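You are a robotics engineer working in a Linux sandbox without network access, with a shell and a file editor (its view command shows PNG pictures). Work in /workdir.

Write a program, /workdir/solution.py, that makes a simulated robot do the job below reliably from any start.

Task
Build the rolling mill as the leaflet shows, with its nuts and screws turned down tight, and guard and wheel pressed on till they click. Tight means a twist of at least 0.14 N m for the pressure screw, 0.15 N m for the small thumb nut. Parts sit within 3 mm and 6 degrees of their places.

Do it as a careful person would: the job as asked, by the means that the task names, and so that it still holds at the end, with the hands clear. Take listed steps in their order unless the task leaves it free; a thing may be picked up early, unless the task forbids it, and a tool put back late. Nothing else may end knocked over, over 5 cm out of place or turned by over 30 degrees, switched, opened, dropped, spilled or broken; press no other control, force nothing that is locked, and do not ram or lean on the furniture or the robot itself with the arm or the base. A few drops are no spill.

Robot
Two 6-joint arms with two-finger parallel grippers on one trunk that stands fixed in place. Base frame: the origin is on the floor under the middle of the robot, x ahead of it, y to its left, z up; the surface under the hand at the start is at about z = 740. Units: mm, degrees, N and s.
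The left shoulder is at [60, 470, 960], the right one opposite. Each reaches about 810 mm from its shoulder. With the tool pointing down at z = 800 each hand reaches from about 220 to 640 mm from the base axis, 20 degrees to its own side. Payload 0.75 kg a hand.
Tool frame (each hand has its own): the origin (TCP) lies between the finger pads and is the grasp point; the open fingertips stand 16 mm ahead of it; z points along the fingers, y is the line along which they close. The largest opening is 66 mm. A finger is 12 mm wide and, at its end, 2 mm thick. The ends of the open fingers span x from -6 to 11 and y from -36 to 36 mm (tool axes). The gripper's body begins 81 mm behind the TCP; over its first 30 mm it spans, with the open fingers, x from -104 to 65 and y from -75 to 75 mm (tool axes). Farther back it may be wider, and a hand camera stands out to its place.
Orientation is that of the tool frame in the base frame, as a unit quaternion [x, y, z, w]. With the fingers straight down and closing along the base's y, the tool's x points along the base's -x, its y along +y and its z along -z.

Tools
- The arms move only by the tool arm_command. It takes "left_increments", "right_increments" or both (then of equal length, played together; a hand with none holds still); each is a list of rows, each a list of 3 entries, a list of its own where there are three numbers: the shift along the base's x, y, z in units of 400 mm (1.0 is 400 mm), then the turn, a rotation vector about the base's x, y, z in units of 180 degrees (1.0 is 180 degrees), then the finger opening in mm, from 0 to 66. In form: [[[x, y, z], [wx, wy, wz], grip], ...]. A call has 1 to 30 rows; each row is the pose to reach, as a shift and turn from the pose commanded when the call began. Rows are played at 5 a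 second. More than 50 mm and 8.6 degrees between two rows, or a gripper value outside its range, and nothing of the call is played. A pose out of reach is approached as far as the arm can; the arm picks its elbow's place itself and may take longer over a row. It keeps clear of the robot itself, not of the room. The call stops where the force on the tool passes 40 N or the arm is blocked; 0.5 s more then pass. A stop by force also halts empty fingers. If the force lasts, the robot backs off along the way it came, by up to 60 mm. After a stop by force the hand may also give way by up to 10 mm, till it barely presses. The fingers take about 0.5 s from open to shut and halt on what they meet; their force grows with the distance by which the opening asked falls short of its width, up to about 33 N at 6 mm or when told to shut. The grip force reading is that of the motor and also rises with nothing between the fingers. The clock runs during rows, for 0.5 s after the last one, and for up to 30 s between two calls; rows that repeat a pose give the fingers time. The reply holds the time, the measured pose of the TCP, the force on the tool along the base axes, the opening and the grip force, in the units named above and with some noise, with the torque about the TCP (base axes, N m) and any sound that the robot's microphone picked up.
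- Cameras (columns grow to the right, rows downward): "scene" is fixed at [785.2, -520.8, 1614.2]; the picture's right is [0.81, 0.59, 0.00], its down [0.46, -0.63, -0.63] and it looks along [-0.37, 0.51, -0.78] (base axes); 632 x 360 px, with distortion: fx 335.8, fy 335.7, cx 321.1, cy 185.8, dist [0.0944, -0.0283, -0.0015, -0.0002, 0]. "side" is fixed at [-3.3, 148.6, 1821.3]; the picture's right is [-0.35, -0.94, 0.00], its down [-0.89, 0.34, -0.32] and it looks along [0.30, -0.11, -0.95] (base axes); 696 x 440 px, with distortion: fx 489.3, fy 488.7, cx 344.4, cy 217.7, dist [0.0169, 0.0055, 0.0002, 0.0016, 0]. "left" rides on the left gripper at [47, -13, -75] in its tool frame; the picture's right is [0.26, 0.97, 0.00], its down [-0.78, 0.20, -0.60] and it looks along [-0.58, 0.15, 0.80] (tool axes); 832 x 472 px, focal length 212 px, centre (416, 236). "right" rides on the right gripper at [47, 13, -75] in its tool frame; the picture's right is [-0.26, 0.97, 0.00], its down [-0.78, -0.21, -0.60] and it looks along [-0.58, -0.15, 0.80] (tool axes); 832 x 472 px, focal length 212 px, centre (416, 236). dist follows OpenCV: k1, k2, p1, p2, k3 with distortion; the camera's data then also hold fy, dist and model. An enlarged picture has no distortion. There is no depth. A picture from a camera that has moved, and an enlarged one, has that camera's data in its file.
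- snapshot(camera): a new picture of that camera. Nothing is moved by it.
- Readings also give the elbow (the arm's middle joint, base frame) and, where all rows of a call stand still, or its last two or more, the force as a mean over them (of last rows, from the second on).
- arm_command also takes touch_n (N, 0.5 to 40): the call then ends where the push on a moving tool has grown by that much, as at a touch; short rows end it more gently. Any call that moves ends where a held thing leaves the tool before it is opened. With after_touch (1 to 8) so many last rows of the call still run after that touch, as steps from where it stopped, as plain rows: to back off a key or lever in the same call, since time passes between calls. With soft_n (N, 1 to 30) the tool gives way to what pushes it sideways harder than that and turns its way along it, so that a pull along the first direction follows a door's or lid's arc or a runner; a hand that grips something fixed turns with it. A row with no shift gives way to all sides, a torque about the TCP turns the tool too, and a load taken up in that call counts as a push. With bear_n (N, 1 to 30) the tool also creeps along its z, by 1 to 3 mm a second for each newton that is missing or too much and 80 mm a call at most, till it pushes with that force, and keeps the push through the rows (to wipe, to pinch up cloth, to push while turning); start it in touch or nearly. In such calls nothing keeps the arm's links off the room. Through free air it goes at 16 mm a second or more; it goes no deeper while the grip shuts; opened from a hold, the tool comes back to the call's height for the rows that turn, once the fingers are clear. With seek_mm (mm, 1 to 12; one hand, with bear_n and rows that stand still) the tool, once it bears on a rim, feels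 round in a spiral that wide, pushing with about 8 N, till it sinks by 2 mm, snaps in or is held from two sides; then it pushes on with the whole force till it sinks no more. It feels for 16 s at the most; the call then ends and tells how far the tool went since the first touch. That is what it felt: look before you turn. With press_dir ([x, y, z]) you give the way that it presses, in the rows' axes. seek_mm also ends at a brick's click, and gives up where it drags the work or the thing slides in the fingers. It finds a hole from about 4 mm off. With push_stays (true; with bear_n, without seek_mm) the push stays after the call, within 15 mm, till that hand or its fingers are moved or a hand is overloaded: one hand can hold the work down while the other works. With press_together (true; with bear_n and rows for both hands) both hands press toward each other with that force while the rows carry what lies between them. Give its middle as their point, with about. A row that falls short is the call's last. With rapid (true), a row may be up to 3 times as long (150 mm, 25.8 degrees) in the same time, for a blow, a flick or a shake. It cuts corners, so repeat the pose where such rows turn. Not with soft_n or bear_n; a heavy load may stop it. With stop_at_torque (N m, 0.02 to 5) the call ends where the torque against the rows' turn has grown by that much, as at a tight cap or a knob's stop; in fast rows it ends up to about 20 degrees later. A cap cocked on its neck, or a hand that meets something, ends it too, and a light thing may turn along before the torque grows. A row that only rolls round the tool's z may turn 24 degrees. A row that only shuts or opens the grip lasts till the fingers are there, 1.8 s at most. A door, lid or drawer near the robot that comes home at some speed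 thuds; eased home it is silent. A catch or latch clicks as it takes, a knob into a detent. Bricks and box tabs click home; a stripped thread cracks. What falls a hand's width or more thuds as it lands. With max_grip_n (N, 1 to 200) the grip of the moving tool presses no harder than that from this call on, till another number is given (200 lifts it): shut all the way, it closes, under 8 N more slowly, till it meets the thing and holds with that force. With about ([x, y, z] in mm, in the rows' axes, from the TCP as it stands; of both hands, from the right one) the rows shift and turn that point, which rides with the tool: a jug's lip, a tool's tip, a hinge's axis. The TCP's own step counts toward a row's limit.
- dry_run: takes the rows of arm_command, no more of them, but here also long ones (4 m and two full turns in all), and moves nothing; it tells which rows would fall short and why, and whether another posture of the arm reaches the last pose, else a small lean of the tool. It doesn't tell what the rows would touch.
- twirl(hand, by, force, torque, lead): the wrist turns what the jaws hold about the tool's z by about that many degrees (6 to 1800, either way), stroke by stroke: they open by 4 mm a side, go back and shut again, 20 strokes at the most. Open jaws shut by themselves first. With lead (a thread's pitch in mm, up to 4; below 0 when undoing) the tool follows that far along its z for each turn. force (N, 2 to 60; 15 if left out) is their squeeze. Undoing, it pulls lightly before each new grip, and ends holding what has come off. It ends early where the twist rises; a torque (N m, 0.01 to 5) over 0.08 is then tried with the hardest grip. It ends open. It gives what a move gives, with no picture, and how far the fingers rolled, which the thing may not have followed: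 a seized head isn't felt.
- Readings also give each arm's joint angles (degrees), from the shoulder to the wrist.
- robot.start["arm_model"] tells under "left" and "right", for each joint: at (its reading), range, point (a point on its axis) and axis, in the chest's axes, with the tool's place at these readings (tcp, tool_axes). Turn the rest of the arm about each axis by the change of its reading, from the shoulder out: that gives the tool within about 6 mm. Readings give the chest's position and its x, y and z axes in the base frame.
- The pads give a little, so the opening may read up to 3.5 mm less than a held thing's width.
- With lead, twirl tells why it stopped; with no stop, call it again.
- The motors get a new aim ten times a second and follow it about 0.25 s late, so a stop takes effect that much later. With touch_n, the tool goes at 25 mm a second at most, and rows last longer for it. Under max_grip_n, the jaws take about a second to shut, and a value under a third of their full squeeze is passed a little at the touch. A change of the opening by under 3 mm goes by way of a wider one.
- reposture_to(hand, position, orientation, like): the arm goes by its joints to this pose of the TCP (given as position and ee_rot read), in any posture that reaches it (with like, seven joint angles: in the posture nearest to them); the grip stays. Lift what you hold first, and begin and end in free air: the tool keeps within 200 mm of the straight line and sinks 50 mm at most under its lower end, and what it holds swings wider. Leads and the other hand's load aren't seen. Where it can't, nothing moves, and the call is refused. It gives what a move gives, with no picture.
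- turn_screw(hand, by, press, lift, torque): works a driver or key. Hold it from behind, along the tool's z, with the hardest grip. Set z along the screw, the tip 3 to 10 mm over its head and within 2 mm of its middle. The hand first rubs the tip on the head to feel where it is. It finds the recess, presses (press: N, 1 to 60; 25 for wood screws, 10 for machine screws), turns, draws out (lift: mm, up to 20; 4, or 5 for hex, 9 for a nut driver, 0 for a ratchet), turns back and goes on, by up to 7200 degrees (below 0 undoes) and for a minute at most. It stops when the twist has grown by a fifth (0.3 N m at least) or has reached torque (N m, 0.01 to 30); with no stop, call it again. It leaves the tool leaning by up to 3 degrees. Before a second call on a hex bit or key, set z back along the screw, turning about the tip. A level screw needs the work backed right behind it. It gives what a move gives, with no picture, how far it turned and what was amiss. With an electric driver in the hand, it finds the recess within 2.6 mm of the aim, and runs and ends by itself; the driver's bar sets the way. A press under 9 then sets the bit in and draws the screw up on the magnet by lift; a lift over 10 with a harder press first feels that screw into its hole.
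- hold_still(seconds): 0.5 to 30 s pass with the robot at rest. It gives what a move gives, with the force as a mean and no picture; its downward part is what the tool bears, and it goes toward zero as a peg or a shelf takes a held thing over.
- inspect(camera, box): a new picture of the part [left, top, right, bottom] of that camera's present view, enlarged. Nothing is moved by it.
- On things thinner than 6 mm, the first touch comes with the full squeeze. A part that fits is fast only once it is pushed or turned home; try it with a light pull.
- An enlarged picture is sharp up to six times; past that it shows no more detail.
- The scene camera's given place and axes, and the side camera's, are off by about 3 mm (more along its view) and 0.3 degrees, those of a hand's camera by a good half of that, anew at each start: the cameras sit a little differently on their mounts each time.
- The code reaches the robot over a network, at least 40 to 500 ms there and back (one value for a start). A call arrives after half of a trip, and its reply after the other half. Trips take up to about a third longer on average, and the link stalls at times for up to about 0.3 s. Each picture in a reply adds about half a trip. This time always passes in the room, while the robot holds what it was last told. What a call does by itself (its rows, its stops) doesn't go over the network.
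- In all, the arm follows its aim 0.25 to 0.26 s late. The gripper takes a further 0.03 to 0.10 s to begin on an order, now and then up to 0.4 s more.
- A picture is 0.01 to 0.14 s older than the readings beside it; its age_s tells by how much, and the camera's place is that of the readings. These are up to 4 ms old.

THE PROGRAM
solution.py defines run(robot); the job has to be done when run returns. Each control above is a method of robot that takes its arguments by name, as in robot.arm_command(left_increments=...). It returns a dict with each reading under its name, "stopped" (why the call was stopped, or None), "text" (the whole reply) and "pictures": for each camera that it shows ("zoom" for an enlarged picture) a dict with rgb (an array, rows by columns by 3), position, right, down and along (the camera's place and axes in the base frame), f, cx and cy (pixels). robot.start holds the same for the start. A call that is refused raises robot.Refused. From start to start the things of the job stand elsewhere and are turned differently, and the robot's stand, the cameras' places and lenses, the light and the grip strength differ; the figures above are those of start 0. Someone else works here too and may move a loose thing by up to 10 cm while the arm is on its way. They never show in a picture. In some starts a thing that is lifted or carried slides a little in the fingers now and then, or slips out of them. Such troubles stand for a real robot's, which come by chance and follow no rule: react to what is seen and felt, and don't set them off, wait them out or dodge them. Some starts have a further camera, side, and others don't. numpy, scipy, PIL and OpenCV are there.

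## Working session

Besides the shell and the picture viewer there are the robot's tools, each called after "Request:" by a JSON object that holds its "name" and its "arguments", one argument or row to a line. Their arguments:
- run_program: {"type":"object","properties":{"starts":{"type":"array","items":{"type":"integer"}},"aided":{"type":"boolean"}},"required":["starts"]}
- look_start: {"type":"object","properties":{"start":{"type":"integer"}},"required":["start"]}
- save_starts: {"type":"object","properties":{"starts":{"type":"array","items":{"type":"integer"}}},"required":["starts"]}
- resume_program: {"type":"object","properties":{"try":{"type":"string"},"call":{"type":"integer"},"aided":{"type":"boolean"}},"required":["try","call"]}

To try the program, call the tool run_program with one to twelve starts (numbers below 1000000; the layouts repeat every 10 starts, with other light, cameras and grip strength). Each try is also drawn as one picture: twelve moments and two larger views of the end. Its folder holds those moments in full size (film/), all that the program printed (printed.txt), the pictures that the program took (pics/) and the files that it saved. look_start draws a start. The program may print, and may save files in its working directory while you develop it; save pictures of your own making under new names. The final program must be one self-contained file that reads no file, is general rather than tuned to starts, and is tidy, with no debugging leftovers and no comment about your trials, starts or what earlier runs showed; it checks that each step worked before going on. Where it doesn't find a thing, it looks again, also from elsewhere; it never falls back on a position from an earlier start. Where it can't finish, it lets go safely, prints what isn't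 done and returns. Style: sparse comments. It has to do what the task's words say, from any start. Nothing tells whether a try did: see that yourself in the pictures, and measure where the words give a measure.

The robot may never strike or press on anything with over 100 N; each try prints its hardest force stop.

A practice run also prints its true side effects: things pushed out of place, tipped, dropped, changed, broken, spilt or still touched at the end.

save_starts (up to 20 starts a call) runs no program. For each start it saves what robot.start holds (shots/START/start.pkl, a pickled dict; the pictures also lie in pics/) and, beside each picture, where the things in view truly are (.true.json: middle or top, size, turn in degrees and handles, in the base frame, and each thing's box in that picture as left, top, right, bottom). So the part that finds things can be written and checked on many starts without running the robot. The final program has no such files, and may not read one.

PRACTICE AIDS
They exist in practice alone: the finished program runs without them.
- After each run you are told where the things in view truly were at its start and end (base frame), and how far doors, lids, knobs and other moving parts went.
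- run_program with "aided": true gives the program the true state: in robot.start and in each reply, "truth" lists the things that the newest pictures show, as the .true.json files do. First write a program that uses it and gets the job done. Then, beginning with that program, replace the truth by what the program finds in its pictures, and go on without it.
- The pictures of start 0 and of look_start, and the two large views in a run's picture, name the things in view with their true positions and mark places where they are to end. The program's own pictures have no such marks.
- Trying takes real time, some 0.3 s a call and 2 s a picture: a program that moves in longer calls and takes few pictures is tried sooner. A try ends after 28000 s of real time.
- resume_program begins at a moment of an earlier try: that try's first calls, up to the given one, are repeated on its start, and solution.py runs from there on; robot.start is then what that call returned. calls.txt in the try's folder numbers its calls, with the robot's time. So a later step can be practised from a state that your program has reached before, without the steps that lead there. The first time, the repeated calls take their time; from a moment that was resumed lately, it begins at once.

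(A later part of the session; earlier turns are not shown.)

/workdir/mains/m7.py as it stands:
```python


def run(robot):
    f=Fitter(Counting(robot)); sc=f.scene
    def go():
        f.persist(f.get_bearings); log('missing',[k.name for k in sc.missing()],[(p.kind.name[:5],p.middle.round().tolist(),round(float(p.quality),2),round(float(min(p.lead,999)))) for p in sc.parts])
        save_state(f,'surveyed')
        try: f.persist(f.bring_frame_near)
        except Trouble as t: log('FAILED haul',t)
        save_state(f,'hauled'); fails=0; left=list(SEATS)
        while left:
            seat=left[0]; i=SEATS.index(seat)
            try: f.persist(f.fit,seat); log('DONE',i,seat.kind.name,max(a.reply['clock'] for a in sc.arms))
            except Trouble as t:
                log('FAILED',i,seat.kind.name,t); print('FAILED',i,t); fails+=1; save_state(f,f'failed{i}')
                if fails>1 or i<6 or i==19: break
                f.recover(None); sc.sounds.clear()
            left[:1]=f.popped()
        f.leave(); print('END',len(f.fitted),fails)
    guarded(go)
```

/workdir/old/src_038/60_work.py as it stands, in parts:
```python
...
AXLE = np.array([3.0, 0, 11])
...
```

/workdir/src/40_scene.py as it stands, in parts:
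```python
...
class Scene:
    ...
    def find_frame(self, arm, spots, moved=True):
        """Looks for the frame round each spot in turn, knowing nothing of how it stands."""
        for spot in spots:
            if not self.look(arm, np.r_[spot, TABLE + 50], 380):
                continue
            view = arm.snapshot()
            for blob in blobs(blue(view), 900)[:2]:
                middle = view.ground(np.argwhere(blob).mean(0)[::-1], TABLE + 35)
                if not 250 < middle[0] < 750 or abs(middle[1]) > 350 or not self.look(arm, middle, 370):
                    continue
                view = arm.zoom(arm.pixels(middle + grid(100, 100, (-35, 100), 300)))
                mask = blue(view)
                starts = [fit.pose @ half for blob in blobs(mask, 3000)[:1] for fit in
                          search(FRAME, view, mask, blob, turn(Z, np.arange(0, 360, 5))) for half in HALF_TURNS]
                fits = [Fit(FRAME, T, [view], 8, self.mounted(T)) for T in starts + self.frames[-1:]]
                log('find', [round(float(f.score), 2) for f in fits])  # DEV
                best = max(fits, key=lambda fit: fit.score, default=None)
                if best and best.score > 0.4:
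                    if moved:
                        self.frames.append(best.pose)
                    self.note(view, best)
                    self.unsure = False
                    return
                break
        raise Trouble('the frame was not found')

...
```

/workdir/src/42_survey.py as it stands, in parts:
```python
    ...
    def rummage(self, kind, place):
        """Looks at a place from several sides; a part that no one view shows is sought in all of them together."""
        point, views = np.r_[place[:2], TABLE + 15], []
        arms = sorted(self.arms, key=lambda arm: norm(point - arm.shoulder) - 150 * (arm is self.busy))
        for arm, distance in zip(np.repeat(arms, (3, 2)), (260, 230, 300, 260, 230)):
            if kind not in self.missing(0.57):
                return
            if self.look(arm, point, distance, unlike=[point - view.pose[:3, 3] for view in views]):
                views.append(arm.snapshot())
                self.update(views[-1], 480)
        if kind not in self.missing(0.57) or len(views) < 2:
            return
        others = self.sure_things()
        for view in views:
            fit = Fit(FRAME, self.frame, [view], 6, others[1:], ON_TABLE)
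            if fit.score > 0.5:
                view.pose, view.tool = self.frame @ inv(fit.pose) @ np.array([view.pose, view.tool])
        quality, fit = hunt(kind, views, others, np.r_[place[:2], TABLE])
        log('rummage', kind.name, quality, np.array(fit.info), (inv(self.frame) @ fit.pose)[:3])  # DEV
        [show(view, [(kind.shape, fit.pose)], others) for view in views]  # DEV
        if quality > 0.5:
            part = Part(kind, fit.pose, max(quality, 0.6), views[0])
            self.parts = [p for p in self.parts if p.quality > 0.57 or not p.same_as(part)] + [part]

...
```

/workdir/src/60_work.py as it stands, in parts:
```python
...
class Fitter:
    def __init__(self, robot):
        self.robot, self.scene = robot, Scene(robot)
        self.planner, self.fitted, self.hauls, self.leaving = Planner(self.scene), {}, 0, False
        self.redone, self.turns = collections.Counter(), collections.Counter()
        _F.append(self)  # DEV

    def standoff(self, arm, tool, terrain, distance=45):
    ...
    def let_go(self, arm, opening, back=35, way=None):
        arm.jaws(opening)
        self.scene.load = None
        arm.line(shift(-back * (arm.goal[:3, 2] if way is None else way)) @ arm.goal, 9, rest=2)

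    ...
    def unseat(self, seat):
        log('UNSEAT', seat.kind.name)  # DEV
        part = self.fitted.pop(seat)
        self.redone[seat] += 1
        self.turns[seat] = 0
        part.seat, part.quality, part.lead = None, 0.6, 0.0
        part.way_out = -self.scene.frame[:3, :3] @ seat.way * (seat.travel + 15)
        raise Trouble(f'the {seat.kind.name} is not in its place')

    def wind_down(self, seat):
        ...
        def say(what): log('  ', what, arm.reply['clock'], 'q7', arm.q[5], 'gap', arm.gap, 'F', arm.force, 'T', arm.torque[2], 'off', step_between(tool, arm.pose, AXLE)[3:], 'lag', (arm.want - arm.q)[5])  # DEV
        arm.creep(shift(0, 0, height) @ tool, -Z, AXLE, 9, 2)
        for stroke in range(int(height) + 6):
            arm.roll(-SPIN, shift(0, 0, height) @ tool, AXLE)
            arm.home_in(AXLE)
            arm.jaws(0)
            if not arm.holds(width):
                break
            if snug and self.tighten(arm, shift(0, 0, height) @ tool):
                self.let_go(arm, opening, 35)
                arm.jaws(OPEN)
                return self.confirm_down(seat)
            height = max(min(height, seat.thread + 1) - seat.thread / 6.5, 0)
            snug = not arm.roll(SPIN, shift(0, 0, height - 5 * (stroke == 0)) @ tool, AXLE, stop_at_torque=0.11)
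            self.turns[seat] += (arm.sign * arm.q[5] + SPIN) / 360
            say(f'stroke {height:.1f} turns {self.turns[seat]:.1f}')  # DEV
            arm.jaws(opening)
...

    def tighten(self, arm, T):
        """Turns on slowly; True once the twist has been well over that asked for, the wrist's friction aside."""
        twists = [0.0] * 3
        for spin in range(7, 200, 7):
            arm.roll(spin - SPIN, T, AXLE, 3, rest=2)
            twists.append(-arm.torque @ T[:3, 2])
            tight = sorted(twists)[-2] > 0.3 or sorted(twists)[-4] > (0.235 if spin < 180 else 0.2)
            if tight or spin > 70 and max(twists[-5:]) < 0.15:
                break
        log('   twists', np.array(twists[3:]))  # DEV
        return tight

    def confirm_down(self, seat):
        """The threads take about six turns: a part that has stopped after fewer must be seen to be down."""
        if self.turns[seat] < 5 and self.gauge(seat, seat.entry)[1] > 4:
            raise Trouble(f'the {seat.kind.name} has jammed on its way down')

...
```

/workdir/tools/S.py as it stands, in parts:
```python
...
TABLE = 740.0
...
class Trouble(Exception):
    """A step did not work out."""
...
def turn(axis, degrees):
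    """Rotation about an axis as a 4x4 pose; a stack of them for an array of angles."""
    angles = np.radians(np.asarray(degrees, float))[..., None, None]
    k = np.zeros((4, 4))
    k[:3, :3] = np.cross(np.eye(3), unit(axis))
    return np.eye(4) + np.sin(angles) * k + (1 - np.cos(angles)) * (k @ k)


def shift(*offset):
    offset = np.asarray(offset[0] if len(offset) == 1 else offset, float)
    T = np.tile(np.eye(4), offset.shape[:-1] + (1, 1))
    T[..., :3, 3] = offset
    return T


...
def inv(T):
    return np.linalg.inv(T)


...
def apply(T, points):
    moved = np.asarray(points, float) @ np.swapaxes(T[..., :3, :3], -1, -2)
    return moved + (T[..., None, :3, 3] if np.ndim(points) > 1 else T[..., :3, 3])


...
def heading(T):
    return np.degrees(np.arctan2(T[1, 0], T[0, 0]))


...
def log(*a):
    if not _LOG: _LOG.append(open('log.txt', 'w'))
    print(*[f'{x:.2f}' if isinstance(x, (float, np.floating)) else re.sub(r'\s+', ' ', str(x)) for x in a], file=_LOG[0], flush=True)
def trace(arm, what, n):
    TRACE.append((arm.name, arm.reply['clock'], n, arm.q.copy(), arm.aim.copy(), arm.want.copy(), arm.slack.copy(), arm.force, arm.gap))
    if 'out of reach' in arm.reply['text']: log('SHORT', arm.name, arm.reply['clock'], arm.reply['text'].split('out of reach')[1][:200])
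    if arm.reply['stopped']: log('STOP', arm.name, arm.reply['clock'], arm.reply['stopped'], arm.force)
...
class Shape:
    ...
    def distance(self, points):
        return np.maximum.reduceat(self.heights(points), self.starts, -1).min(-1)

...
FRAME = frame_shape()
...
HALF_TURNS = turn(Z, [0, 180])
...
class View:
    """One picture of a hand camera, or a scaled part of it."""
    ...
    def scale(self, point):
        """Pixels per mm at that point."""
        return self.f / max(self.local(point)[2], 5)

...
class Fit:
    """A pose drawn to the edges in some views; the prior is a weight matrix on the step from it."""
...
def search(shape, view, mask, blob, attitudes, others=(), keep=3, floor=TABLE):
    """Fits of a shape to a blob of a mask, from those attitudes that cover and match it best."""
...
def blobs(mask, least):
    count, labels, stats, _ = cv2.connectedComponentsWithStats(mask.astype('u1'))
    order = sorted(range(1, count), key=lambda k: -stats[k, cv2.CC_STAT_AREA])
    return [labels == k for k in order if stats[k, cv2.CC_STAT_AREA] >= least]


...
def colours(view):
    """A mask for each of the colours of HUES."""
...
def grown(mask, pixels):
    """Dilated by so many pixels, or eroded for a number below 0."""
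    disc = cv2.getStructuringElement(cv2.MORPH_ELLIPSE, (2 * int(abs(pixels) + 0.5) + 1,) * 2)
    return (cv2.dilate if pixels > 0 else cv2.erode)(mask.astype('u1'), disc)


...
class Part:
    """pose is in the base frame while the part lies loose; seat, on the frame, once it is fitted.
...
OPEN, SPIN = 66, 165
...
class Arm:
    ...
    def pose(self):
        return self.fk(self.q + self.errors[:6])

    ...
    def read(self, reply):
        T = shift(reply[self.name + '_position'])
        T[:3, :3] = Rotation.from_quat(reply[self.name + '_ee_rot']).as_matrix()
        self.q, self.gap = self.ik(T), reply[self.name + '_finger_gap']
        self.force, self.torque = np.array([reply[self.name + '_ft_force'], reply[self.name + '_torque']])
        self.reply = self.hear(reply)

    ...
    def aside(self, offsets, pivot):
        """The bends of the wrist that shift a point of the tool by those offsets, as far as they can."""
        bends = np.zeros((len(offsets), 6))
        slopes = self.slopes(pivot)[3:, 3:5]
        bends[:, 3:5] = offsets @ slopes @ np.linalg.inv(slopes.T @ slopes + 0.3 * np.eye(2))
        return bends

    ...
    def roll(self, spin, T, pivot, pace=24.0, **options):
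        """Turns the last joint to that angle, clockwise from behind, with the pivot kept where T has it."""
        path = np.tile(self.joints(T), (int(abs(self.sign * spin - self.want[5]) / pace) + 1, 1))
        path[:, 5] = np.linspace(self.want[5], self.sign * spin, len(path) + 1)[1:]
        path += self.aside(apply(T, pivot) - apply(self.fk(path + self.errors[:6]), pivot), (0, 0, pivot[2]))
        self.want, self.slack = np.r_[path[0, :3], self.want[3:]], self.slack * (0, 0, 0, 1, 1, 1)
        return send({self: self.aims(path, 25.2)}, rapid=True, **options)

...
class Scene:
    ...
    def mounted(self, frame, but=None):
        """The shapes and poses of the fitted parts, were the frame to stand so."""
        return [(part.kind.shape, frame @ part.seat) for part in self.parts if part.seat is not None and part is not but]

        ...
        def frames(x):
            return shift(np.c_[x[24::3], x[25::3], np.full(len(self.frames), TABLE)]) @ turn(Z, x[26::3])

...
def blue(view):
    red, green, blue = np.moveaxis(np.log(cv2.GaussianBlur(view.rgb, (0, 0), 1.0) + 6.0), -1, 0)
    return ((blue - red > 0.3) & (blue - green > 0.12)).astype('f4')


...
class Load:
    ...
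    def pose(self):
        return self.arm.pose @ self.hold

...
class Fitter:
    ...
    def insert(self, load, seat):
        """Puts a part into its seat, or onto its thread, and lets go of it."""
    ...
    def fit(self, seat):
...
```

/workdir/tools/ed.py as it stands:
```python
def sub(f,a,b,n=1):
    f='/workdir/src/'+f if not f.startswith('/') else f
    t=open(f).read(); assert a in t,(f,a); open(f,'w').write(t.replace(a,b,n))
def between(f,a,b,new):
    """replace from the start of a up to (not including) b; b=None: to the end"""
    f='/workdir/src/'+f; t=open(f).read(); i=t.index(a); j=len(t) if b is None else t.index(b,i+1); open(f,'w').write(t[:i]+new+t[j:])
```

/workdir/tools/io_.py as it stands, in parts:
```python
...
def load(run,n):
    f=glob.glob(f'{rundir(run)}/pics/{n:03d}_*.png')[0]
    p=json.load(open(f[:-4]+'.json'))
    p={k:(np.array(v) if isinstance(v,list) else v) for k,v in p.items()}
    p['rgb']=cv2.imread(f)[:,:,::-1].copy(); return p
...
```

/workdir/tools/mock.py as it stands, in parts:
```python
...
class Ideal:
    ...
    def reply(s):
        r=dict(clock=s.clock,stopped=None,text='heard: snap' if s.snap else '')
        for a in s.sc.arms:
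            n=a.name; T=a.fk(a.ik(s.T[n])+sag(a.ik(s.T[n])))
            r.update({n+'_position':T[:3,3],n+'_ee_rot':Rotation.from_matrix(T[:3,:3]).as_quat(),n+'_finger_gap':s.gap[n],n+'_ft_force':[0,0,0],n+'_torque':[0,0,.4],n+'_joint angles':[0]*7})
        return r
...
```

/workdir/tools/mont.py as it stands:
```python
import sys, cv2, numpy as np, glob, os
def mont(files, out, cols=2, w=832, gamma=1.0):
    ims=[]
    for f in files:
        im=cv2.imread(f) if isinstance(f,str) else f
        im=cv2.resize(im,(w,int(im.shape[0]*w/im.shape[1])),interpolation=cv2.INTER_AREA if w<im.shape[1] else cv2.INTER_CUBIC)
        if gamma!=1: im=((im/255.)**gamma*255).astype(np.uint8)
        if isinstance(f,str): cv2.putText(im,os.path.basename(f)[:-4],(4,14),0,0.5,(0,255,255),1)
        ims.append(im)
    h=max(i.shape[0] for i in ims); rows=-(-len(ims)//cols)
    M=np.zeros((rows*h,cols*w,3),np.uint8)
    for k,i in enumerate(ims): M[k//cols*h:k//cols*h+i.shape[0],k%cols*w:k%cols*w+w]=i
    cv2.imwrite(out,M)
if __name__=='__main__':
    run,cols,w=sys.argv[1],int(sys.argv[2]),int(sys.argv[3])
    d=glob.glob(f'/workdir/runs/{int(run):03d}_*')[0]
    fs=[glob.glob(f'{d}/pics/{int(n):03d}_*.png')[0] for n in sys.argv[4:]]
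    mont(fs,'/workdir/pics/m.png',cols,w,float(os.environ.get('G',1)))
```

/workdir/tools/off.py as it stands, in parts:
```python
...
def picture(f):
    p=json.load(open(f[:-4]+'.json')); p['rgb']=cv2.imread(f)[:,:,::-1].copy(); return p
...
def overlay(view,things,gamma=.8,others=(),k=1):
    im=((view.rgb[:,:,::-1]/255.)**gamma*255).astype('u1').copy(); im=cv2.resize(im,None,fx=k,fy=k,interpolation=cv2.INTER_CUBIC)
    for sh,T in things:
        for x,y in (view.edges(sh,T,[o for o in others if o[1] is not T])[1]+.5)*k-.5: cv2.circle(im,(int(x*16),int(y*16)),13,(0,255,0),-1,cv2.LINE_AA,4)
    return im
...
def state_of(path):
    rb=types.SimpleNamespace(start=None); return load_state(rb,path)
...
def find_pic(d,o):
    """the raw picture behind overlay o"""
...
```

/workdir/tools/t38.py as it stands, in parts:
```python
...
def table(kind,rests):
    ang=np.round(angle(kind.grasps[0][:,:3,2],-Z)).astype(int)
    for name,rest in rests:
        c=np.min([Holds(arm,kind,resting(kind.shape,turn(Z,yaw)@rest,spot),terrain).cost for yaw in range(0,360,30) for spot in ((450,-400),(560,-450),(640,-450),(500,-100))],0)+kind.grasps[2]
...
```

```bash
cd /workdir && cat tools/off.py | head -80; sed -n '/^class Fit/,$p' src/20_vision.py
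```

```text
"""offline access to a run's pictures with its calibration"""
import os,sys,pickle,glob,json,types
os.chdir('/workdir/tools')
from S import *
import S
from mont import mont
S.log=lambda *a:None
def rundirs(run): return sorted(glob.glob(f'/workdir/runs/{int(run):03d}_start*'),key=lambda d:int(d.split('start')[-1]))
def picture(f):
    p=json.load(open(f[:-4]+'.json')); p['rgb']=cv2.imread(f)[:,:,::-1].copy(); return p
def arms_of(d):
    c=pickle.load(open(d+'/cal.pkl','rb')); rb=types.SimpleNamespace(start=pickle.load(open('/workdir/shots/0/start.pkl','rb')))
    sc=Scene(rb)
    for a,e,m in zip(sc.arms,c['errors'],c['mount']): a.errors=e; a.given_mount=m; a.gap=66
    sc.frames=[c['frame']]
    if '/015_' in d:
        sc.sightings=[(s[0],0,*s[2:]) for s in c['sight']]; sc.adjust(); sc.adjust()
    return sc,c
def overlay(view,things,gamma=.8,others=(),k=1):
    im=((view.rgb[:,:,::-1]/255.)**gamma*255).astype('u1').copy(); im=cv2.resize(im,None,fx=k,fy=k,interpolation=cv2.INTER_CUBIC)
    for sh,T in things:
        for x,y in (view.edges(sh,T,[o for o in others if o[1] is not T])[1]+.5)*k-.5: cv2.circle(im,(int(x*16),int(y*16)),13,(0,255,0),-1,cv2.LINE_AA,4)
    return im
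def truth(n):
    o={}
    for f in glob.glob(f'/workdir/shots/{n%10}/pics/*.true.json'):
        j=json.load(open(f)); j=j['things'] if isinstance(j,dict) and 'things' in j else j
        for t in j: o[(t['name'],tuple(t['centre']))]=t
    return list(o.values())
def view_of(run,n,arm):
    return View(picture(glob.glob(f'{rundirs(run)[0]}/pics/{n:03d}_*.png')[0]),arm)
def tri(*obs):
    A=np.zeros((3,3)); b=np.zeros(3)
    for v,uv in obs:
        d=unit(v.ground(uv,0)-v.pose[:3,3]); M=np.eye(3)-np.outer(d,d); A+=M; b+=M@v.pose[:3,3]
    return np.linalg.solve(A,b)
def scene_of(n):
    sc,c=arms_of(rundirs(15)[n]); s=pickle.load(open(f'/workdir/tools/scene{n}.pkl','rb'))
    v=types.SimpleNamespace(pose=shift(400,0,1050))
    sc.parts=[Part(KINDS[k],T,q,v) for k,T,q in s['parts']]; sc.boards=[(BOARDS[k],T) for k,T in s['boards']]; sc.backdrop,sc.inland=s['backdrop'],s['inland']; sc.missing(); return sc
def state_of(path):
    rb=types.SimpleNamespace(start=None); return load_state(rb,path)
def surveyed(n): return state_of(f'/workdir/runs/020_start{20+n}/surveyed.pkl')
def tmap(sc,but=(),marks=()):
    h=sc.terrain(but).maps[0]-TABLE; im=cv2.applyColorMap((np.clip(h/260,0,1)**.5*255).astype('u1'),cv2.COLORMAP_TURBO)
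    im[(sc.inland.repeat(4,0).repeat(4,1)<=0)]//=2
    for p in marks: cv2.circle(im,(int(p[1]-CORNER[1]),int(p[0]-CORNER[0])),2,(255,255,255),-1)
    return im[::-1,::-1][100:,100:1500]
def find_pic(d,o):
    """the raw picture behind overlay o"""
    import re
    lines=open(d+'/log.txt').read(); n=len(re.findall(r'\[o\d+\]',lines)); fs=sorted(glob.glob(d+'/pics/*.png'),key=lambda f:int(os.path.basename(f).split('_')[0]))
    ref=cv2.imread(f'{d}/o{o:03d}.jpg',0)[::8,::8].astype('f4'); k=int(len(fs)*o/n); best=(-1,None)
    for f in sorted(fs,key=lambda f:abs(fs.index(f)-k)):
        im=cv2.imread(f,0)[::8,::8].astype('f4')
        if im.shape==ref.shape: best=max(best,(np.corrcoef(im.ravel(),ref.ravel())[0,1],f))
        if best[0]>.97: break
    return best[1]
class Fit:
    """A pose drawn to the edges in some views; the prior is a weight matrix on the step from it."""

    def __init__(self, shape, start, views, reach=3.0, others=(), prior=None):
        self.pose, self.score, self.seen, self.evidence = start, 0.0, 0.0, 0.0
        self.weight = np.zeros((6, 6))
        prior = np.zeros((6, 6)) if prior is None else prior
        damping = np.diag([(shape.radius / 57) ** 2] * 3 + [1] * 3) * 0.02
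        for reach in [*np.geomspace(max(reach, 1.0), 1.0, 2 + int(np.log2(max(reach, 1)))), 0.8]:
            rows = [self.measure(shape, view, reach, others) for view in views]
            rows = [row for row in rows if row]
            if not rows:
                self.score = 0.0
                return
            slopes, offsets, strength, finest, seen = (np.concatenate(v) for v in zip(*rows))
            step, home = np.zeros(6), step_between(self.pose, start, shape.centre)
            for width in np.geomspace(reach / 2, reach / 5, 6):
                width = np.maximum(width, finest)[:, None]
                errors = (offsets - (slopes @ step)[:, None]) / width
                weights = strength * np.exp(-errors ** 2 / 2)
                weights /= (weights.sum(1, keepdims=True) + 0.2) * 12 * width ** 2
                self.weight = slopes.T @ (slopes * weights.sum(1, keepdims=True))
                step = np.linalg.solve(self.weight + prior + damping,
                                       slopes.T @ (weights * offsets).sum(1) + prior @ home)
            self.pose = nudged(self.pose, step, shape.centre)
        support = (strength * np.exp(-errors ** 2 / 6)).max(1)
        self.score, self.seen, self.evidence = support.mean(), seen.mean(), (support - 0.4).sum() * shape.spacing

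    def measure(self, shape, view, reach, others):
        points, pixels, normals, seen = view.edges(shape, self.pose, others)
        if len(points) < 15:
            return None
        middle = apply(self.pose, shape.centre)
        scale, local = view.scale(middle), view.local(points)
        offsets, strength = view.steps(pixels, normals, reach * scale)
        depth = local[:, 2:]
        push = np.c_[normals, -(normals * local[:, :2] / depth).sum(1)] @ view.pose[:3, :3].T
        slopes = np.c_[np.radians(np.cross(points - middle, push)), push]
        return slopes, offsets * depth / view.f, strength, np.full(len(points), 0.7 / scale), [seen]


def search(shape, view, mask, blob, attitudes, others=(), keep=3, floor=TABLE):
    """Fits of a shape to a blob of a mask, from those attitudes that cover and match it best."""
    seed = view.ground(np.argwhere(blob).mean(0)[::-1], floor + shape.centre[2])
    small, warp = view.aimed(seed, 28 / shape.radius, 130)
    votes = warp(view.uncovered(others) * np.where(mask, 0.4 + 0.6 * grown(blob, 2), -1))
    slants, nudges = slant_maps(warp(view.level(0)[0])), np.mgrid[-3:4, -3:4].reshape(2, -1).T

    def slid(T, pixels):
        middle = apply(T, shape.centre)
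        return shift(small.ground(small.project(middle) + pixels, middle[2]) - middle) @ T

    def cover(T):
        stamp = small.silhouette((shape, T))
        x, y, w, h = cv2.boundingRect(stamp)
        if not w * h:
            return 0.0, T
        covers = cv2.matchTemplate(votes, stamp[y:y + h, x:x + w].astype('f4'), cv2.TM_CCORR)
        _, best, _, at = cv2.minMaxLoc(covers)
        return best, slid(T, np.subtract(at, (x, y)))

    def match(covered, T):
        _, pixels, normals, _ = small.edges(shape, T, others)
        if len(pixels) < 15:
            return 0.0, T
        at = np.clip(np.round(pixels).astype(int) + nudges[:, None], 0, 129)
        slant = np.round(np.arctan2(normals[:, 1], normals[:, 0]) * 8 / np.pi).astype(int) % 8
        matches = slants[slant, at[..., 1], at[..., 0]].mean(1)
        return matches.max() * covered, slid(T, nudges[matches.argmax()])

    def ranked(entries):
        return [T for _, T in sorted(entries, key=lambda entry: -entry[0])]

    poses = [resting(shape, attitude, seed, floor) for attitude in attitudes]
    poses = ranked(cover(slid(T, small.centre - small.project(apply(T, shape.centre)))) for T in poses)
    poses = ranked(match(*cover(T)) for T in poses[:14 * keep])
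    return [Fit(shape, T, [view], shape.radius / 9, others) for T in poses[:keep]]


def resting(shape, attitude, spot, floor=TABLE):
    about = attitude @ shift(-shape.centre)
    return shift(spot[0], spot[1], floor - apply(about, shape.corners)[:, 2].min()) @ about


def slant_maps(image):
    """For eight edge slants, how much each pixel lies on such an edge."""
    gx, gy = cv2.Sobel(image, -1, 1, 0) / 4, cv2.Sobel(image, -1, 0, 1) / 4
    maps = []
    for a in np.arange(8) * np.pi / 8:
        across = norm(gx * np.cos(a) + gy * np.sin(a), axis=2)
        contrast = np.maximum(across - norm(gy * np.cos(a) - gx * np.sin(a), axis=2), 0)
        maps.append(cv2.GaussianBlur((contrast / (contrast + 12)).astype('f4'), (0, 0), 0.7))
    return np.array(maps)


def blobs(mask, least):
    count, labels, stats, _ = cv2.connectedComponentsWithStats(mask.astype('u1'))
    order = sorted(range(1, count), key=lambda k: -stats[k, cv2.CC_STAT_AREA])
    return [labels == k for k in order if stats[k, cv2.CC_STAT_AREA] >= least]



# Log red over green and log green over blue, taken from the table's.
HUES = {'table': [(0, 0), (-0.03, 0.02)],
        'wood': [(0.3, 0.18), (0.34, 0.26), (0.39, 0.38), (0.45, 0.5), (0.2, 0.12), (0.22, 0.04)],
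        'copper': [(0.47, 0.32), (0.56, 0.38), (0.66, 0.5), (0.8, 0.72)],
        'brass': [(0.11, 0.3), (0.22, 0.45), (0.33, 0.62), (0.45, 0.85), (0.4, 1.3)],
        'red': [(0.6, 0.08), (0.8, 0.15), (1.2, 0.3)],
        'grey': [(0.08, -0.15), (0.12, -0.09)],
        'blue': [(-0.08, -0.3), (-0.25, -0.6)]}


def hue_table():
    cells = np.dstack(np.mgrid[-128:128, -128:128]) / 80
    return np.argmin([norm(cells[:, :, None] - hues, axis=3).min(2) for hues in HUES.values()], 0)


HUE_TABLE = hue_table()


def hues(view, blur):
    red, green, blue = np.moveaxis(np.log(cv2.GaussianBlur(view.rgb.astype('f4'), (0, 0), blur) + 6), -1, 0)
    return np.dstack([red - green, green - blue])


def colours(view):
    """A mask for each of the colours of HUES."""
    cells = (hues(view, 0.7 + view.f / 1500) - view.arm.table_hue) * 80 + 128.5
    labels = HUE_TABLE[tuple(np.moveaxis(np.clip(cells, 0, 255).astype(int), -1, 0))]
    masks = {name: (labels == k).astype('u1') for k, name in enumerate(HUES)}
    light = cv2.GaussianBlur(view.rgb[..., 1], (0, 0), 1)
    usual = np.median(np.append(light[labels < 2], 100))
    masks['dark'] = masks['grey'] & (light < 0.85 * usual)
    return masks


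def grown(mask, pixels):
    """Dilated by so many pixels, or eroded for a number below 0."""
    disc = cv2.getStructuringElement(cv2.MORPH_ELLIPSE, (2 * int(abs(pixels) + 0.5) + 1,) * 2)
    return (cv2.dilate if pixels > 0 else cv2.erode)(mask.astype('u1'), disc)
```

```bash
cd /workdir/tools && ls ../runs/047_start78/pics | grep png | sort -n | tail -75 | tr '\n' ' '; cat > /tmp/t1.py <<'E'
import sys; sys.path.insert(0,'/workdir/tools')
from off import *
d='/workdir/runs/047_start78'
print(find_pic(d,153), find_pic(d,155))
f=state_of(d+'/failed13.pkl'); print(type(f)); sc=getattr(f,'scene',f)
for T in sc.frames: print(T[:2,3],heading(T))
print([(p.kind.name,p.seat is not None) for p in sc.parts])
E
python3 /tmp/t1.py; grep -i "frame" ../runs/047_start78/printed.txt | head; ls ../runs/047_start78 | grep -v jpg
```

```text
900_left.png 901_zoom.png 907_zoom.png 912_left.png 913_zoom.png 914_zoom.png 916_left.png 917_zoom.png 918_zoom.png 922_zoom.png 923_left.png 933_zoom.png 934_left.png 935_zoom.png 946_zoom.png 952_left.png 953_zoom.png 954_zoom.png 956_left.png 957_zoom.png 958_zoom.png 1060_left.png 1061_zoom.png 1064_left.png 1066_zoom.png 1068_left.png 1070_left.png 1072_zoom.png 1075_left.png 1077_left.png 1079_zoom.png 1081_left.png 1082_zoom.png 1085_left.png 1087_zoom.png 1089_left.png 1091_zoom.png 1093_left.png 1094_zoom.png 1097_left.png 1099_zoom.png 1101_left.png 1102_zoom.png 1105_left.png 1107_zoom.png 1109_left.png 1111_left.png 1113_zoom.png 1115_left.png 1116_zoom.png 1119_left.png 1122_zoom.png 1126_right.png 1127_zoom.png 1131_right.png 1133_zoom.png 1135_right.png 1137_zoom.png 1139_right.png 1141_zoom.png 1143_right.png 1145_zoom.png 1149_left.png 1150_zoom.png 1153_left.png 1155_zoom.png 1157_left.png 1159_zoom.png 1161_left.png 1163_zoom.png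 1166_left.png 1168_zoom.png 1170_left.png 1172_zoom.png 1174_left.png /workdir/runs/047_start78/pics/1061_zoom.png /workdir/runs/047_start78/pics/1082_zoom.png
<class 'S.Fitter'>
[493.85  50.45] -117.47985492483805
[378.19  77.44] -90.6713727778621
[380.13  81.63] -91.00365267924809
[376.96  78.23] -91.41957719494768
[269.11  50.89] 46.74796114396954
[247.95  52.13] -56.469087485539895
[111.85  31.12] 89.7557389653358
[110.39  92.13] -89.63304843089752
[109.23  93.76] -89.67891213303983
[272.7   -0.03] 11.266761607216777
[('long roller', True), ('short roller', True), ('feed table', True), ('feed table', True), ('guard', True), ('wheel', False), ('yoke', True), ('yoke', True), ('pressure screw', False), ('pressure screw', False), ('double bearing', True), ('double bearing', True), ('half bearing', True), ('half bearing', True), ('half bearing', True), ('half bearing', True), ('nut', True), ('nut', False), ('nut', False), ('nut', False)]
FAILED 13 the frame is not where it was
  File "solution.py", line 1528, in find_frame
    raise Trouble('the frame was not found')
<run_path>.Trouble: the frame was not found
calls.txt
end.pkl
failed13.pkl
film
film.png
hauled.pkl
log.txt
pics
printed.txt
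solution.py
surveyed.pkl
trace.pkl
```

```bash
cd /workdir/tools && cat > /tmp/t2.py <<'E'
import sys,time; sys.path.insert(0,'/workdir/tools')
from off import *
d='/workdir/runs/047_start78'
f=state_of(d+'/failed13.pkl'); sc=f.scene
last=sc.frames[3]
ims=[]
for n,side in ((1066,0),(1072,0),(1079,0),(1087,0),(1091,0),(1099,0),(1122,0),(1127,1),(1137,1),(1141,1),(1145,1),(1155,0)):
    view=View(picture(f'{d}/pics/{n}_zoom.png'),sc.arms[side])
    t=time.time()
    mask=blue(view); shades=colours(view)
    body=np.zeros(mask.shape,'u1')
    big=blobs(mask,400)
    cv2.fillConvexPoly(body,cv2.convexHull(np.argwhere(np.any(big,0))[:,::-1].astype('i4')),1)
    m2=((mask>0)|(body>0)&~(shades['table']>0)).astype('f4')
    blob=blobs(m2,3000)[0]
    starts=[fit.pose@half for fit in search(FRAME,view,m2,blob,turn(Z,np.arange(0,360,5))) for half in HALF_TURNS]
    fits=[Fit(FRAME,T,[view],8,sc.mounted(T)) for T in starts+[last]]
    best=max(fits,key=lambda f:f.score*(f.seen>.15))
    print(n,[(round(float(f.score),2),round(float(f.seen),2)) for f in fits],best.pose[:3,3].round(),round(heading(best.pose)),round(time.time()-t,1))
    im=overlay(view,[(FRAME,best.pose)],others=sc.mounted(best.pose)); im[...,2][m2>0]=255
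    ims.append(cv2.resize(im,None,fx=.5,fy=.5,interpolation=cv2.INTER_AREA))
cv2.imwrite('/workdir/pics/m.png',np.vstack([np.hstack(ims[k:k+4]) for k in range(0,12,4)]))
E
python3 /tmp/t2.py
```

```text
1066 [(0.78, 0.29), (0.56, 0.31), (0.48, 0.28), (0.45, 0.28), (0.77, 0.29), (0.56, 0.31), (0.24, 0.29)] [375.  36. 741.] -63 2.2
1072 [(0.7, 0.42), (0.5, 0.38), (0.48, 0.28), (0.41, 0.31), (0.31, 0.41), (0.25, 0.35), (0.26, 0.28)] [374.  35. 738.] -63 1.9
1079 [(0.72, 0.26), (0.52, 0.31), (0.72, 0.26), (0.52, 0.31), (0.71, 0.25), (0.51, 0.3), (0.22, 0.32)] [373.  35. 741.] -63 2.0
1087 [(0.44, 0.34), (0.38, 0.46), (0.46, 0.32), (0.4, 0.38), (0.56, 0.41), (0.4, 0.46), (0.25, 0.35)] [368.  34. 747.] -63 2.0
1091 [(0.8, 0.27), (0.61, 0.32), (0.83, 0.27), (0.54, 0.31), (0.66, 0.34), (0.45, 0.26), (0.19, 0.27)] [374.  35. 740.] -63 1.8
1099 [(0.52, 0.32), (0.44, 0.35), (0.52, 0.32), (0.43, 0.33), (0.46, 0.29), (0.41, 0.31), (0.22, 0.32)] [378.  31. 731.] -66 1.8
1122 [(0.77, 0.32), (0.54, 0.36), (0.49, 0.33), (0.41, 0.36), (0.49, 0.34), (0.42, 0.36), (0.23, 0.33)] [373.  35. 741.] -63 2.2
1127 [(0.35, 0.13), (0.36, 0.14), (0.49, 0.2), (0.42, 0.19), (0.65, 0.13), (0.37, 0.14), (0.23, 0.13)] [342.  68. 730.] -152 1.6
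1137 [(0.77, 0.32), (0.67, 0.32), (0.76, 0.31), (0.67, 0.32), (0.75, 0.33), (0.66, 0.33), (0.29, 0.48)] [374.  36. 741.] -63 1.9
1141 [(0.75, 0.29), (0.67, 0.24), (0.75, 0.29), (0.67, 0.24), (0.49, 0.29), (0.48, 0.26), (0.24, 0.36)] [374.  36. 739.] -62 2.2
1145 [(0.47, 0.22), (0.47, 0.21), (0.36, 0.17), (0.35, 0.16), (0.29, 0.23), (0.33, 0.23), (0.29, 0.34)] [370.  33. 746.] 118 1.8
1155 [(0.44, 0.33), (0.48, 0.37), (0.47, 0.34), (0.42, 0.37), (0.8, 0.32), (0.56, 0.35), (0.21, 0.31)] [374.  35. 739.] -63 2.2
```

View /workdir/pics/m.png

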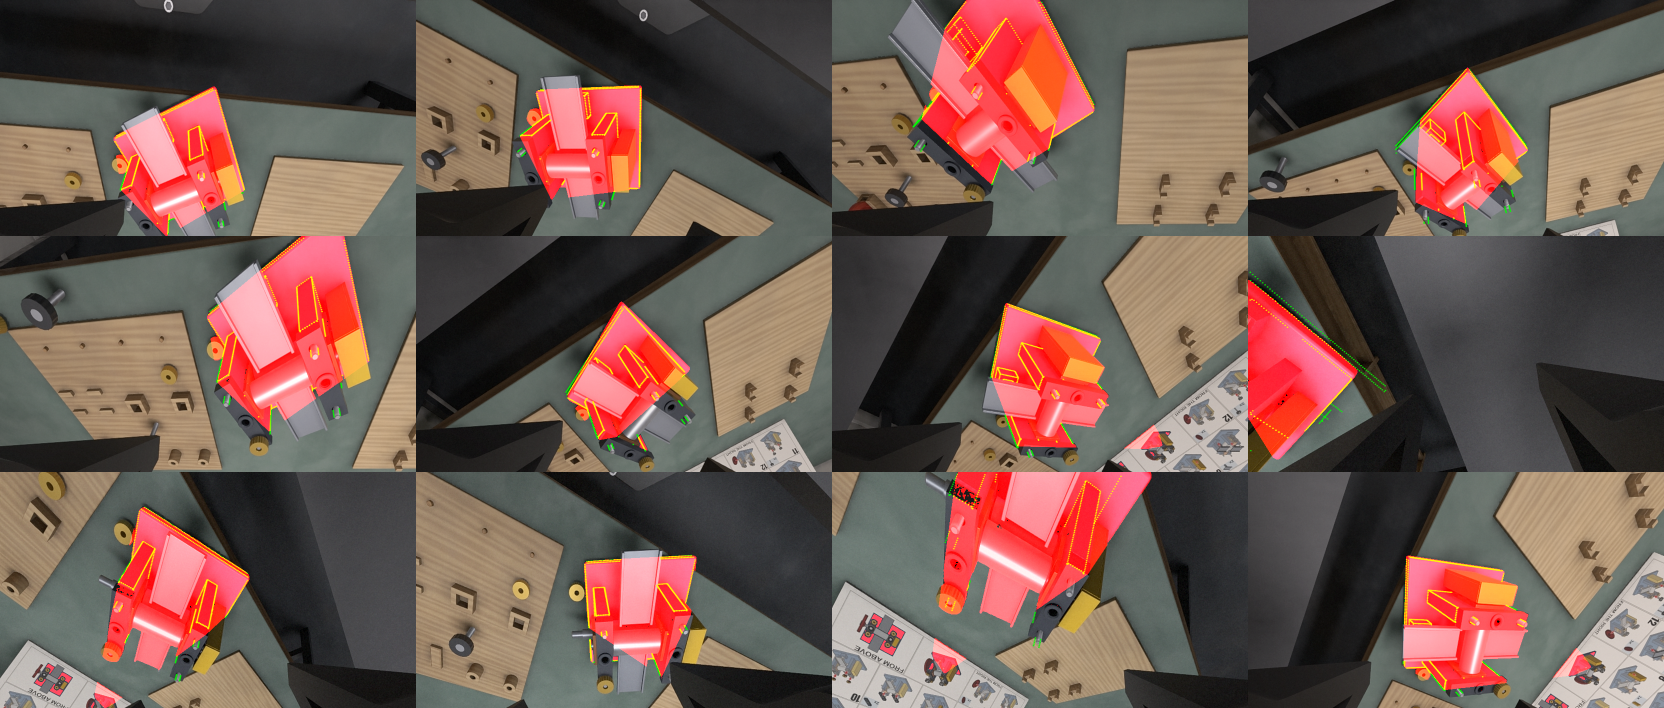

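```bash
cd /workdir && cat tools/tr.py; cat src/dev.py | sed -n 1,57p | grep -n "def trace" -A6; python3 tools/tr.py 47:78 1515 1557 | cut -c1-170 | head -50
```

```text
import sys,pickle,glob,numpy as np
np.set_printoptions(linewidth=200,suppress=True,precision=2)
d=glob.glob(f'/workdir/runs/{int(sys.argv[1].split(":")[0]):03d}_start{sys.argv[1].split(":")[1] if ":" in sys.argv[1] else "*"}')[0]
for name,t,n,q,aim,want,slack,F,gap in pickle.load(open(d+'/trace.pkl','rb')):
    if float(sys.argv[2])<=t<=float(sys.argv[3]): print(name[0],t,n,'q',q,'q-aim',q-aim,F,gap)
7:def trace(arm, what, n):
8-    TRACE.append((arm.name, arm.reply['clock'], n, arm.q.copy(), arm.aim.copy(), arm.want.copy(), arm.slack.copy(), arm.force, arm.gap))
9-    if 'out of reach' in arm.reply['text']: log('SHORT', arm.name, arm.reply['clock'], arm.reply['text'].split('out of reach')[1][:200])
10-    if arm.reply['stopped']: log('STOP', arm.name, arm.reply['clock'], arm.reply['stopped'], arm.force)
11-def keep(name, thing):
12-    pickle.dump(thing, open(name + '.pkl', 'wb'))
13-
l 1515.8 14 q [ 50.8   49.82  43.51   4.77  86.91 -76.03] q-aim [ 0.07  1.7   0.16  0.73 -0.61 88.93] [ 4.  -4.5  1.8] 22.0
l 1517.0 1 q [ 50.79  49.8   43.55   4.88  86.89 -75.43] q-aim [-0.02 -0.02  0.04  0.11 -0.02  0.59] [-2.5  2.1 -1.3] 34.8
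l 1521.0 11 q [ 50.68  49.97  43.3    4.23  87.92 164.4 ] q-aim [ 0.04  1.83  0.05  0.04  0.2  -0.77] [-3.2  3.1 -2.4] 34.8
l 1522.1 1 q [ 50.48  49.78  43.42   4.02  87.68 165.13] q-aim [-0.16  1.64  0.17 -0.17 -0.04 -0.04] [ 15.7 -17.    6.6] 21.8
l 1523.9 5 q [ 50.48  49.79  43.43   4.02  87.63 158.77] q-aim [-0.16  1.66  0.18  0.03 -0.    0.94] [-4.   4.6 -0.7] 22.0
l 1525.6 5 q [ 50.5   49.82  43.36   3.91  87.69 151.44] q-aim [-0.13  1.69  0.11  0.1   0.18  0.61] [ 12.4 -14.7   5.1] 22.0
l 1527.4 5 q [ 50.55  49.75  43.45   3.8   87.57 144.34] q-aim [-0.08  1.62  0.2   0.13  0.21  0.51] [-13.   14.8  -1.1] 22.0
l 1529.2 5 q [ 50.59  49.77  43.4    3.62  87.6  137.74] q-aim [-0.04  1.63  0.15  0.02  0.42  0.91] [-1.1 -0.4 -0.3] 21.6
l 1531.0 5 q [ 50.65  49.74  43.45   3.57  87.44 131.13] q-aim [0.01 1.6  0.21 0.03 0.44 1.3 ] [-7.5  7.2 -0.3] 21.8
l 1532.7 5 q [ 50.65  49.77  43.42   3.65  87.33 123.8 ] q-aim [0.02 1.63 0.17 0.17 0.41 0.97] [-0.2 -0.4 -0.3] 22.0
l 1534.5 5 q [ 50.76  49.68  43.6    3.66  87.   116.64] q-aim [0.13 1.54 0.36 0.23 0.16 0.81] [ 13.9 -18.8   6.9] 22.0
l 1536.2 5 q [ 50.93  49.67  43.57   3.57  87.01 109.71] q-aim [0.3  1.54 0.32 0.17 0.26 0.88] [  6.7 -11.6   4. ] 21.6
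l 1538.0 5 q [ 50.98  49.67  43.61   3.6   86.98 102.79] q-aim [0.35 1.53 0.36 0.22 0.31 0.96] [  4.8 -10.6   3.1] 21.6
l 1539.7 5 q [51.03 49.57 43.81  3.89 86.84 95.27] q-aim [0.4  1.43 0.56 0.53 0.28 0.44] [ 13.5 -20.1   7.9] 20.9
l 1541.5 5 q [51.1  49.63 43.67  3.98 87.18 88.48] q-aim [0.46 1.5  0.42 0.63 0.71 0.65] [ 3.  -7.8  5.8] 20.5
l 1543.3 5 q [51.18 49.55 43.84  4.09 87.26 81.59] q-aim [0.55 1.42 0.59 0.72 0.89 0.76] [-6.3  1.8  3. ] 19.8
l 1545.0 5 q [51.22 49.44 44.06  4.3  87.39 74.89] q-aim [0.59 1.31 0.82 0.89 1.11 1.06] [-12.8   9.1   2.7] 19.1
l 1546.8 5 q [51.3  49.5  43.93  4.34 87.79 67.77] q-aim [0.66 1.36 0.68 0.86 1.61 0.94] [  4.2 -11.   13.1] 17.8
l 1548.3 5 q [51.33 49.33 44.25  4.41 88.08 62.27] q-aim [0.7  1.19 1.   0.85 1.98 2.44] [ 0.9 -1.9  3.3] 16.7
l 1549.6 6 q [51.32 49.27 44.33  4.54 88.07 60.63] q-aim [0.68 1.14 1.08 0.98 2.06 7.8 ] [ 5.9 -7.7  4.8] 16.5
l 1550.9 7 q [51.42 49.35 44.02  4.57 88.71 58.47] q-aim [ 0.79  1.22  0.78  0.89  2.76 12.64] [ 0.3 -0.1  4. ] 12.1
l 1553.5 9 q [51.36 49.02 44.37  5.28 88.29 39.16] q-aim [0.72 0.89 1.12 1.49 2.41 0.33] [-12.4  11.1   7. ] 1.1
l 1554.7 5 q [51.34 49.24 43.89  5.65 88.89 37.21] q-aim [0.71 1.11 0.64 1.7  3.07 5.38] [ 2.6 -5.4  4.1] 0.0
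l 1556.3 9 q [ 50.79  49.03  44.08   6.49  89.18 -15.73] q-aim [  0.16   0.89   0.83   2.12   1.46 149.44] [ 4.  -4.4  5.8] 0.0
```

```bash
cd /workdir && cat > /tmp/t3.py <<'E'
import glob,pickle,numpy as np
out=[]
for d in sorted(glob.glob('runs/04[3467]_start*')):
    try: tr=pickle.load(open(d+'/trace.pkl','rb'))
    except Exception as e: continue
    k=1
    while k<len(tr):
        if tr[k][2]==5 and tr[k-1][2]==1 and abs(abs(tr[k][5][5])-158)<.5 and abs(abs(tr[k-1][5][5])-165)<.5:
            g0=tr[k-1][8]; gs=[]; q0=tr[k-1][3]; dq=[]
            while k<len(tr) and tr[k][2]==5: gs.append(tr[k][8]); dq.append(abs(tr[k][3]-q0)[:5].max()); k+=1
            out.append((round(min(gs)-g0,1),round(max(gs)-g0,1),len(gs),g0,round(max(dq),1),d[-11:]))
        k+=1
out.sort(); print(len(out)); [print(o) for o in out[:16]]; print(np.percentile([o[1] for o in out],[50,90,100]))
E
python3 /tmp/t3.py
```

```text
117
(-22.0, 0.0, 13, 22.0, np.float64(3.5), '047_start78')
(-5.1, 0.2, 15, 21.8, np.float64(0.9), '047_start78')
(-0.8, 0.0, 4, 28.5, np.float64(0.5), '043_start62')
(-0.8, 0.0, 6, 28.6, np.float64(0.7), '046_start68')
(-0.7, 0.0, 5, 28.6, np.float64(0.6), '047_start77')
(-0.7, 0.0, 6, 21.8, np.float64(0.6), '044_start65')
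(-0.7, 0.0, 6, 28.5, np.float64(0.4), '046_start70')
(-0.7, 0.0, 6, 28.5, np.float64(0.7), '046_start70')
(-0.7, 0.2, 5, 28.4, np.float64(0.6), '047_start75')
(-0.6, -0.4, 3, 28.4, np.float64(0.2), '046_start68')
(-0.6, -0.3, 4, 28.4, np.float64(0.4), '043_start69')
(-0.6, 0.0, 5, 28.5, np.float64(0.6), '047_start73')
(-0.6, 0.0, 5, 28.7, np.float64(0.4), '043_start69')
(-0.6, 0.0, 9, 22.0, np.float64(0.7), '047_start79')
(-0.6, 0.0, 12, 21.9, np.float64(1.3), '046_start76')
(-0.6, 0.0, 14, 22.0, np.float64(1.2), '047_start79')
[0.  0.4 0.6]
```

```bash
cd /workdir && cat > /tmp/e.py <<'E'
import sys; sys.path.insert(0,'/workdir/tools')
from ed import *
sub('60_work.py','''        self.redone, self.turns = collections.Counter(), collections.Counter()
''','''        self.redone, self.turns = collections.Counter(), collections.Counter()
        self.twists = collections.defaultdict(list)
''')
sub('60_work.py','''        self.turns[seat] = 0
''','''        self.turns[seat], self.twists[seat] = 0, []
''')
sub('60_work.py','if snug and self.tighten(arm, shift(0, 0, height) @ tool):','if snug and self.tighten(arm, seat, shift(0, 0, height) @ tool):')
between('60_work.py','    def tighten(self, arm, T):','    def confirm_down','''    def tighten(self, arm, seat, T):
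        """Turns on slowly; True once the twist has been well over that asked for, the wrist's friction aside."""
        twists, gap = self.twists[seat], arm.gap
        for spin in range(7, 200, 7):
            arm.roll(spin - SPIN, T, AXLE, 3, rest=2)
            twists.append(-arm.torque @ T[:3, 2])
            peaks = sorted(twists + [0] * 3, reverse=True)
            log('   twists', np.array(twists[-1:]), arm.gap)  # DEV
            if peaks[1] > 0.28 or peaks[3] > (0.235 if len(twists) < 26 else 0.2):
                return True
            if arm.gap < gap - 1 or arm.reply['stopped']:
                self.let_go(arm, gap + 12)
                raise Trouble(f'the {seat.kind.name} rolls out of the fingers')
            if spin > 70 and max(twists[-5:]) < 0.15:
                break
        twists.clear()
        return False

''')
sub('40_scene.py','''                mask = blue(view)
                starts''','''                clad = bool(self.mounted(np.eye(4)))
                mask = filled_in(blue(view), view, 25 * view.scale(middle)) if clad else blue(view)
                starts''')
sub('40_scene.py','''                best = max(fits, key=lambda fit: fit.score, default=None)
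                if best and best.score > 0.4:''','''                best = max((fit for fit in fits if fit.seen > 0.18), key=lambda fit: fit.score, default=None)
                if best and best.score > (0.6 if clad else 0.4):''')
sub('42_survey.py','''        if quality > 0.5:
            part = Part(kind, fit.pose, max(quality, 0.6), views[0])''','''        corners = apply(fit.pose, kind.shape.corners)
        borne = corners[:, 2].min() < TABLE + 25 or any(s.distance(apply(inv(T), corners)).min() < 10 for s, T in others)
        if quality > 0.5 and borne:
            part = Part(kind, fit.pose, max(quality, 0.6), views[0])''')
s=open('/workdir/src/42_survey.py').read().rstrip('\n')
s+='''


def filled_in(mask, view, gap):
    """The largest cluster of a mask's patches, with all that lies between them but the table."""
    body = np.zeros(mask.shape, 'u1')
    patches = grown(grown(mask, -2), 2)
    for cluster in blobs(grown(patches, gap), 1)[:1]:
        cv2.fillConvexPoly(body, cv2.convexHull(np.argwhere(cluster & (patches > 0))[:, ::-1].astype('i4')), 1)
    return ((mask > 0) | (body > colours(view)['table'])).astype('f4')
'''
open('/workdir/src/42_survey.py','w').write(s)
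E
python3 /tmp/e.py && python3 build.py mains/m7.py && python3 tools/lint.py; grep -n "def tighten" -B2 -A22 src/60_work.py; grep -h "^note\|^find" runs/04[67]_start*/log.txt | awk '/^find/{getline; print $3,$4}' | sort -k2 -n | head -14 | tr '\n' ';'
cat > /tmp/t2.py <<'E'
import sys,time; sys.path.insert(0,'/workdir/tools')
from off import *
d='/workdir/runs/047_start78'
f=state_of(d+'/failed13.pkl'); sc=f.scene
last=sc.frames[3]
for n,side in ((1066,0),(1072,0),(1079,0),(1087,0),(1091,0),(1099,0),(1122,0),(1127,1),(1137,1),(1141,1),(1145,1),(1155,0)):
    view=View(picture(f'{d}/pics/{n}_zoom.png'),sc.arms[side])
    m2=filled_in(blue(view),view,25*view.scale(np.array([374,35,775.])))
    blob=blobs(m2,3000)[0]
    starts=[fit.pose@half for fit in search(FRAME,view,m2,blob,turn(Z,np.arange(0,360,5))) for half in HALF_TURNS]
    fits=[Fit(FRAME,T,[view],8,sc.mounted(T)) for T in starts+[last]]
    best=max(fits,key=lambda f:f.score*(f.seen>.18))
    print(n,round(float(best.score),2),round(float(best.seen),2),best.pose[:3,3].round(),round(heading(best.pose)))
E
python3 /tmp/t2.py
```

```text
2765 lines
attribute? holds items 2710
347-        raise Trouble(f'the {seat.kind.name} does not get tight')
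348-
349:    def tighten(self, arm, seat, T):
350-        """Turns on slowly; True once the twist has been well over that asked for, the wrist's friction aside."""
351-        twists, gap = self.twists[seat], arm.gap
352-        for spin in range(7, 200, 7):
353-            arm.roll(spin - SPIN, T, AXLE, 3, rest=2)
354-            twists.append(-arm.torque @ T[:3, 2])
355-            peaks = sorted(twists + [0] * 3, reverse=True)
356-            log('   twists', np.array(twists[-1:]), arm.gap)  # DEV
357-            if peaks[1] > 0.28 or peaks[3] > (0.235 if len(twists) < 26 else 0.2):
358-                return True
359-            if arm.gap < gap - 1 or arm.reply['stopped']:
360-                self.let_go(arm, gap + 12)
361-                raise Trouble(f'the {seat.kind.name} rolls out of the fingers')
362-            if spin > 70 and max(twists[-5:]) < 0.15:
363-                break
364-        twists.clear()
365-        return False
366-
367-    def confirm_down(self, seat):
368-        """The threads take about six turns: a part that has stopped after fewer must be seen to be down."""
369-        if self.turns[seat] < 5 and self.gauge(seat, seat.entry)[1] > 4:
370-            raise Trouble(f'the {seat.kind.name} has jammed on its way down')
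371-
0.11, 0.0,;0.41 0.02;0.41 0.04;0.42 0.06;0.09, 0.2,;0.29, 0.22,;0.0, 0.24,;0.08, 0.35,;0.28, 0.42,;0.32, 0.51,;0.69, 0.79,;0.84 0.98;0.84 0.99;0.70 1.00;1066 0.24 0.29 [381.  75. 737.] -93
1072 0.26 0.28 [386.  76. 723.] -94
1079 0.22 0.32 [379.  75. 737.] -93
1087 0.34 0.3 [345.  61. 755.] -83
1091 0.19 0.27 [379.  79. 740.] -88
1099 0.22 0.32 [377.  79. 739.] -92
1122 0.23 0.33 [379.  83. 743.] -87
1127 0.49 0.2 [343.  69. 730.] -152
1137 0.41 0.37 [361.  51. 735.] -56
1141 0.75 0.29 [374.  36. 740.] -62
1145 0.29 0.34 [382.  77. 745.] -94
1155 0.21 0.31 [380.  78. 741.] -93
```

```bash
cd /workdir && cat > /tmp/t4.py <<'E'
import sys,time; sys.path.insert(0,'/workdir/tools')
from off import *
d='/workdir/runs/047_start78'
f=state_of(d+'/failed13.pkl'); sc=f.scene
ims=[]
for n,side in ((1066,0),(1072,0),(1091,0),(1137,1)):
    view=View(picture(f'{d}/pics/{n}_zoom.png'),sc.arms[side])
    m=blue(view); m2=filled_in(m,view,25*view.scale(np.array([374,35,775.])))
    print(view.scale(np.array([374,35,775.])), m.sum(), m2.sum())
    im=view.rgb[:,:,::-1].copy(); im[...,2][m2>0]=255; im[...,1][m>0]=255
    ims.append(cv2.resize(im,None,fx=.5,fy=.5,interpolation=cv2.INTER_AREA))
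cv2.imwrite('/workdir/pics/m.png',np.hstack(ims))
E
python3 /tmp/t4.py
```

```text
1.339303845622549 16783.0 22669.0
1.2691240814257514 15423.0 21345.0
1.6213086824524214 29236.0 37420.0
1.3645788775873904 21598.0 37684.0
```

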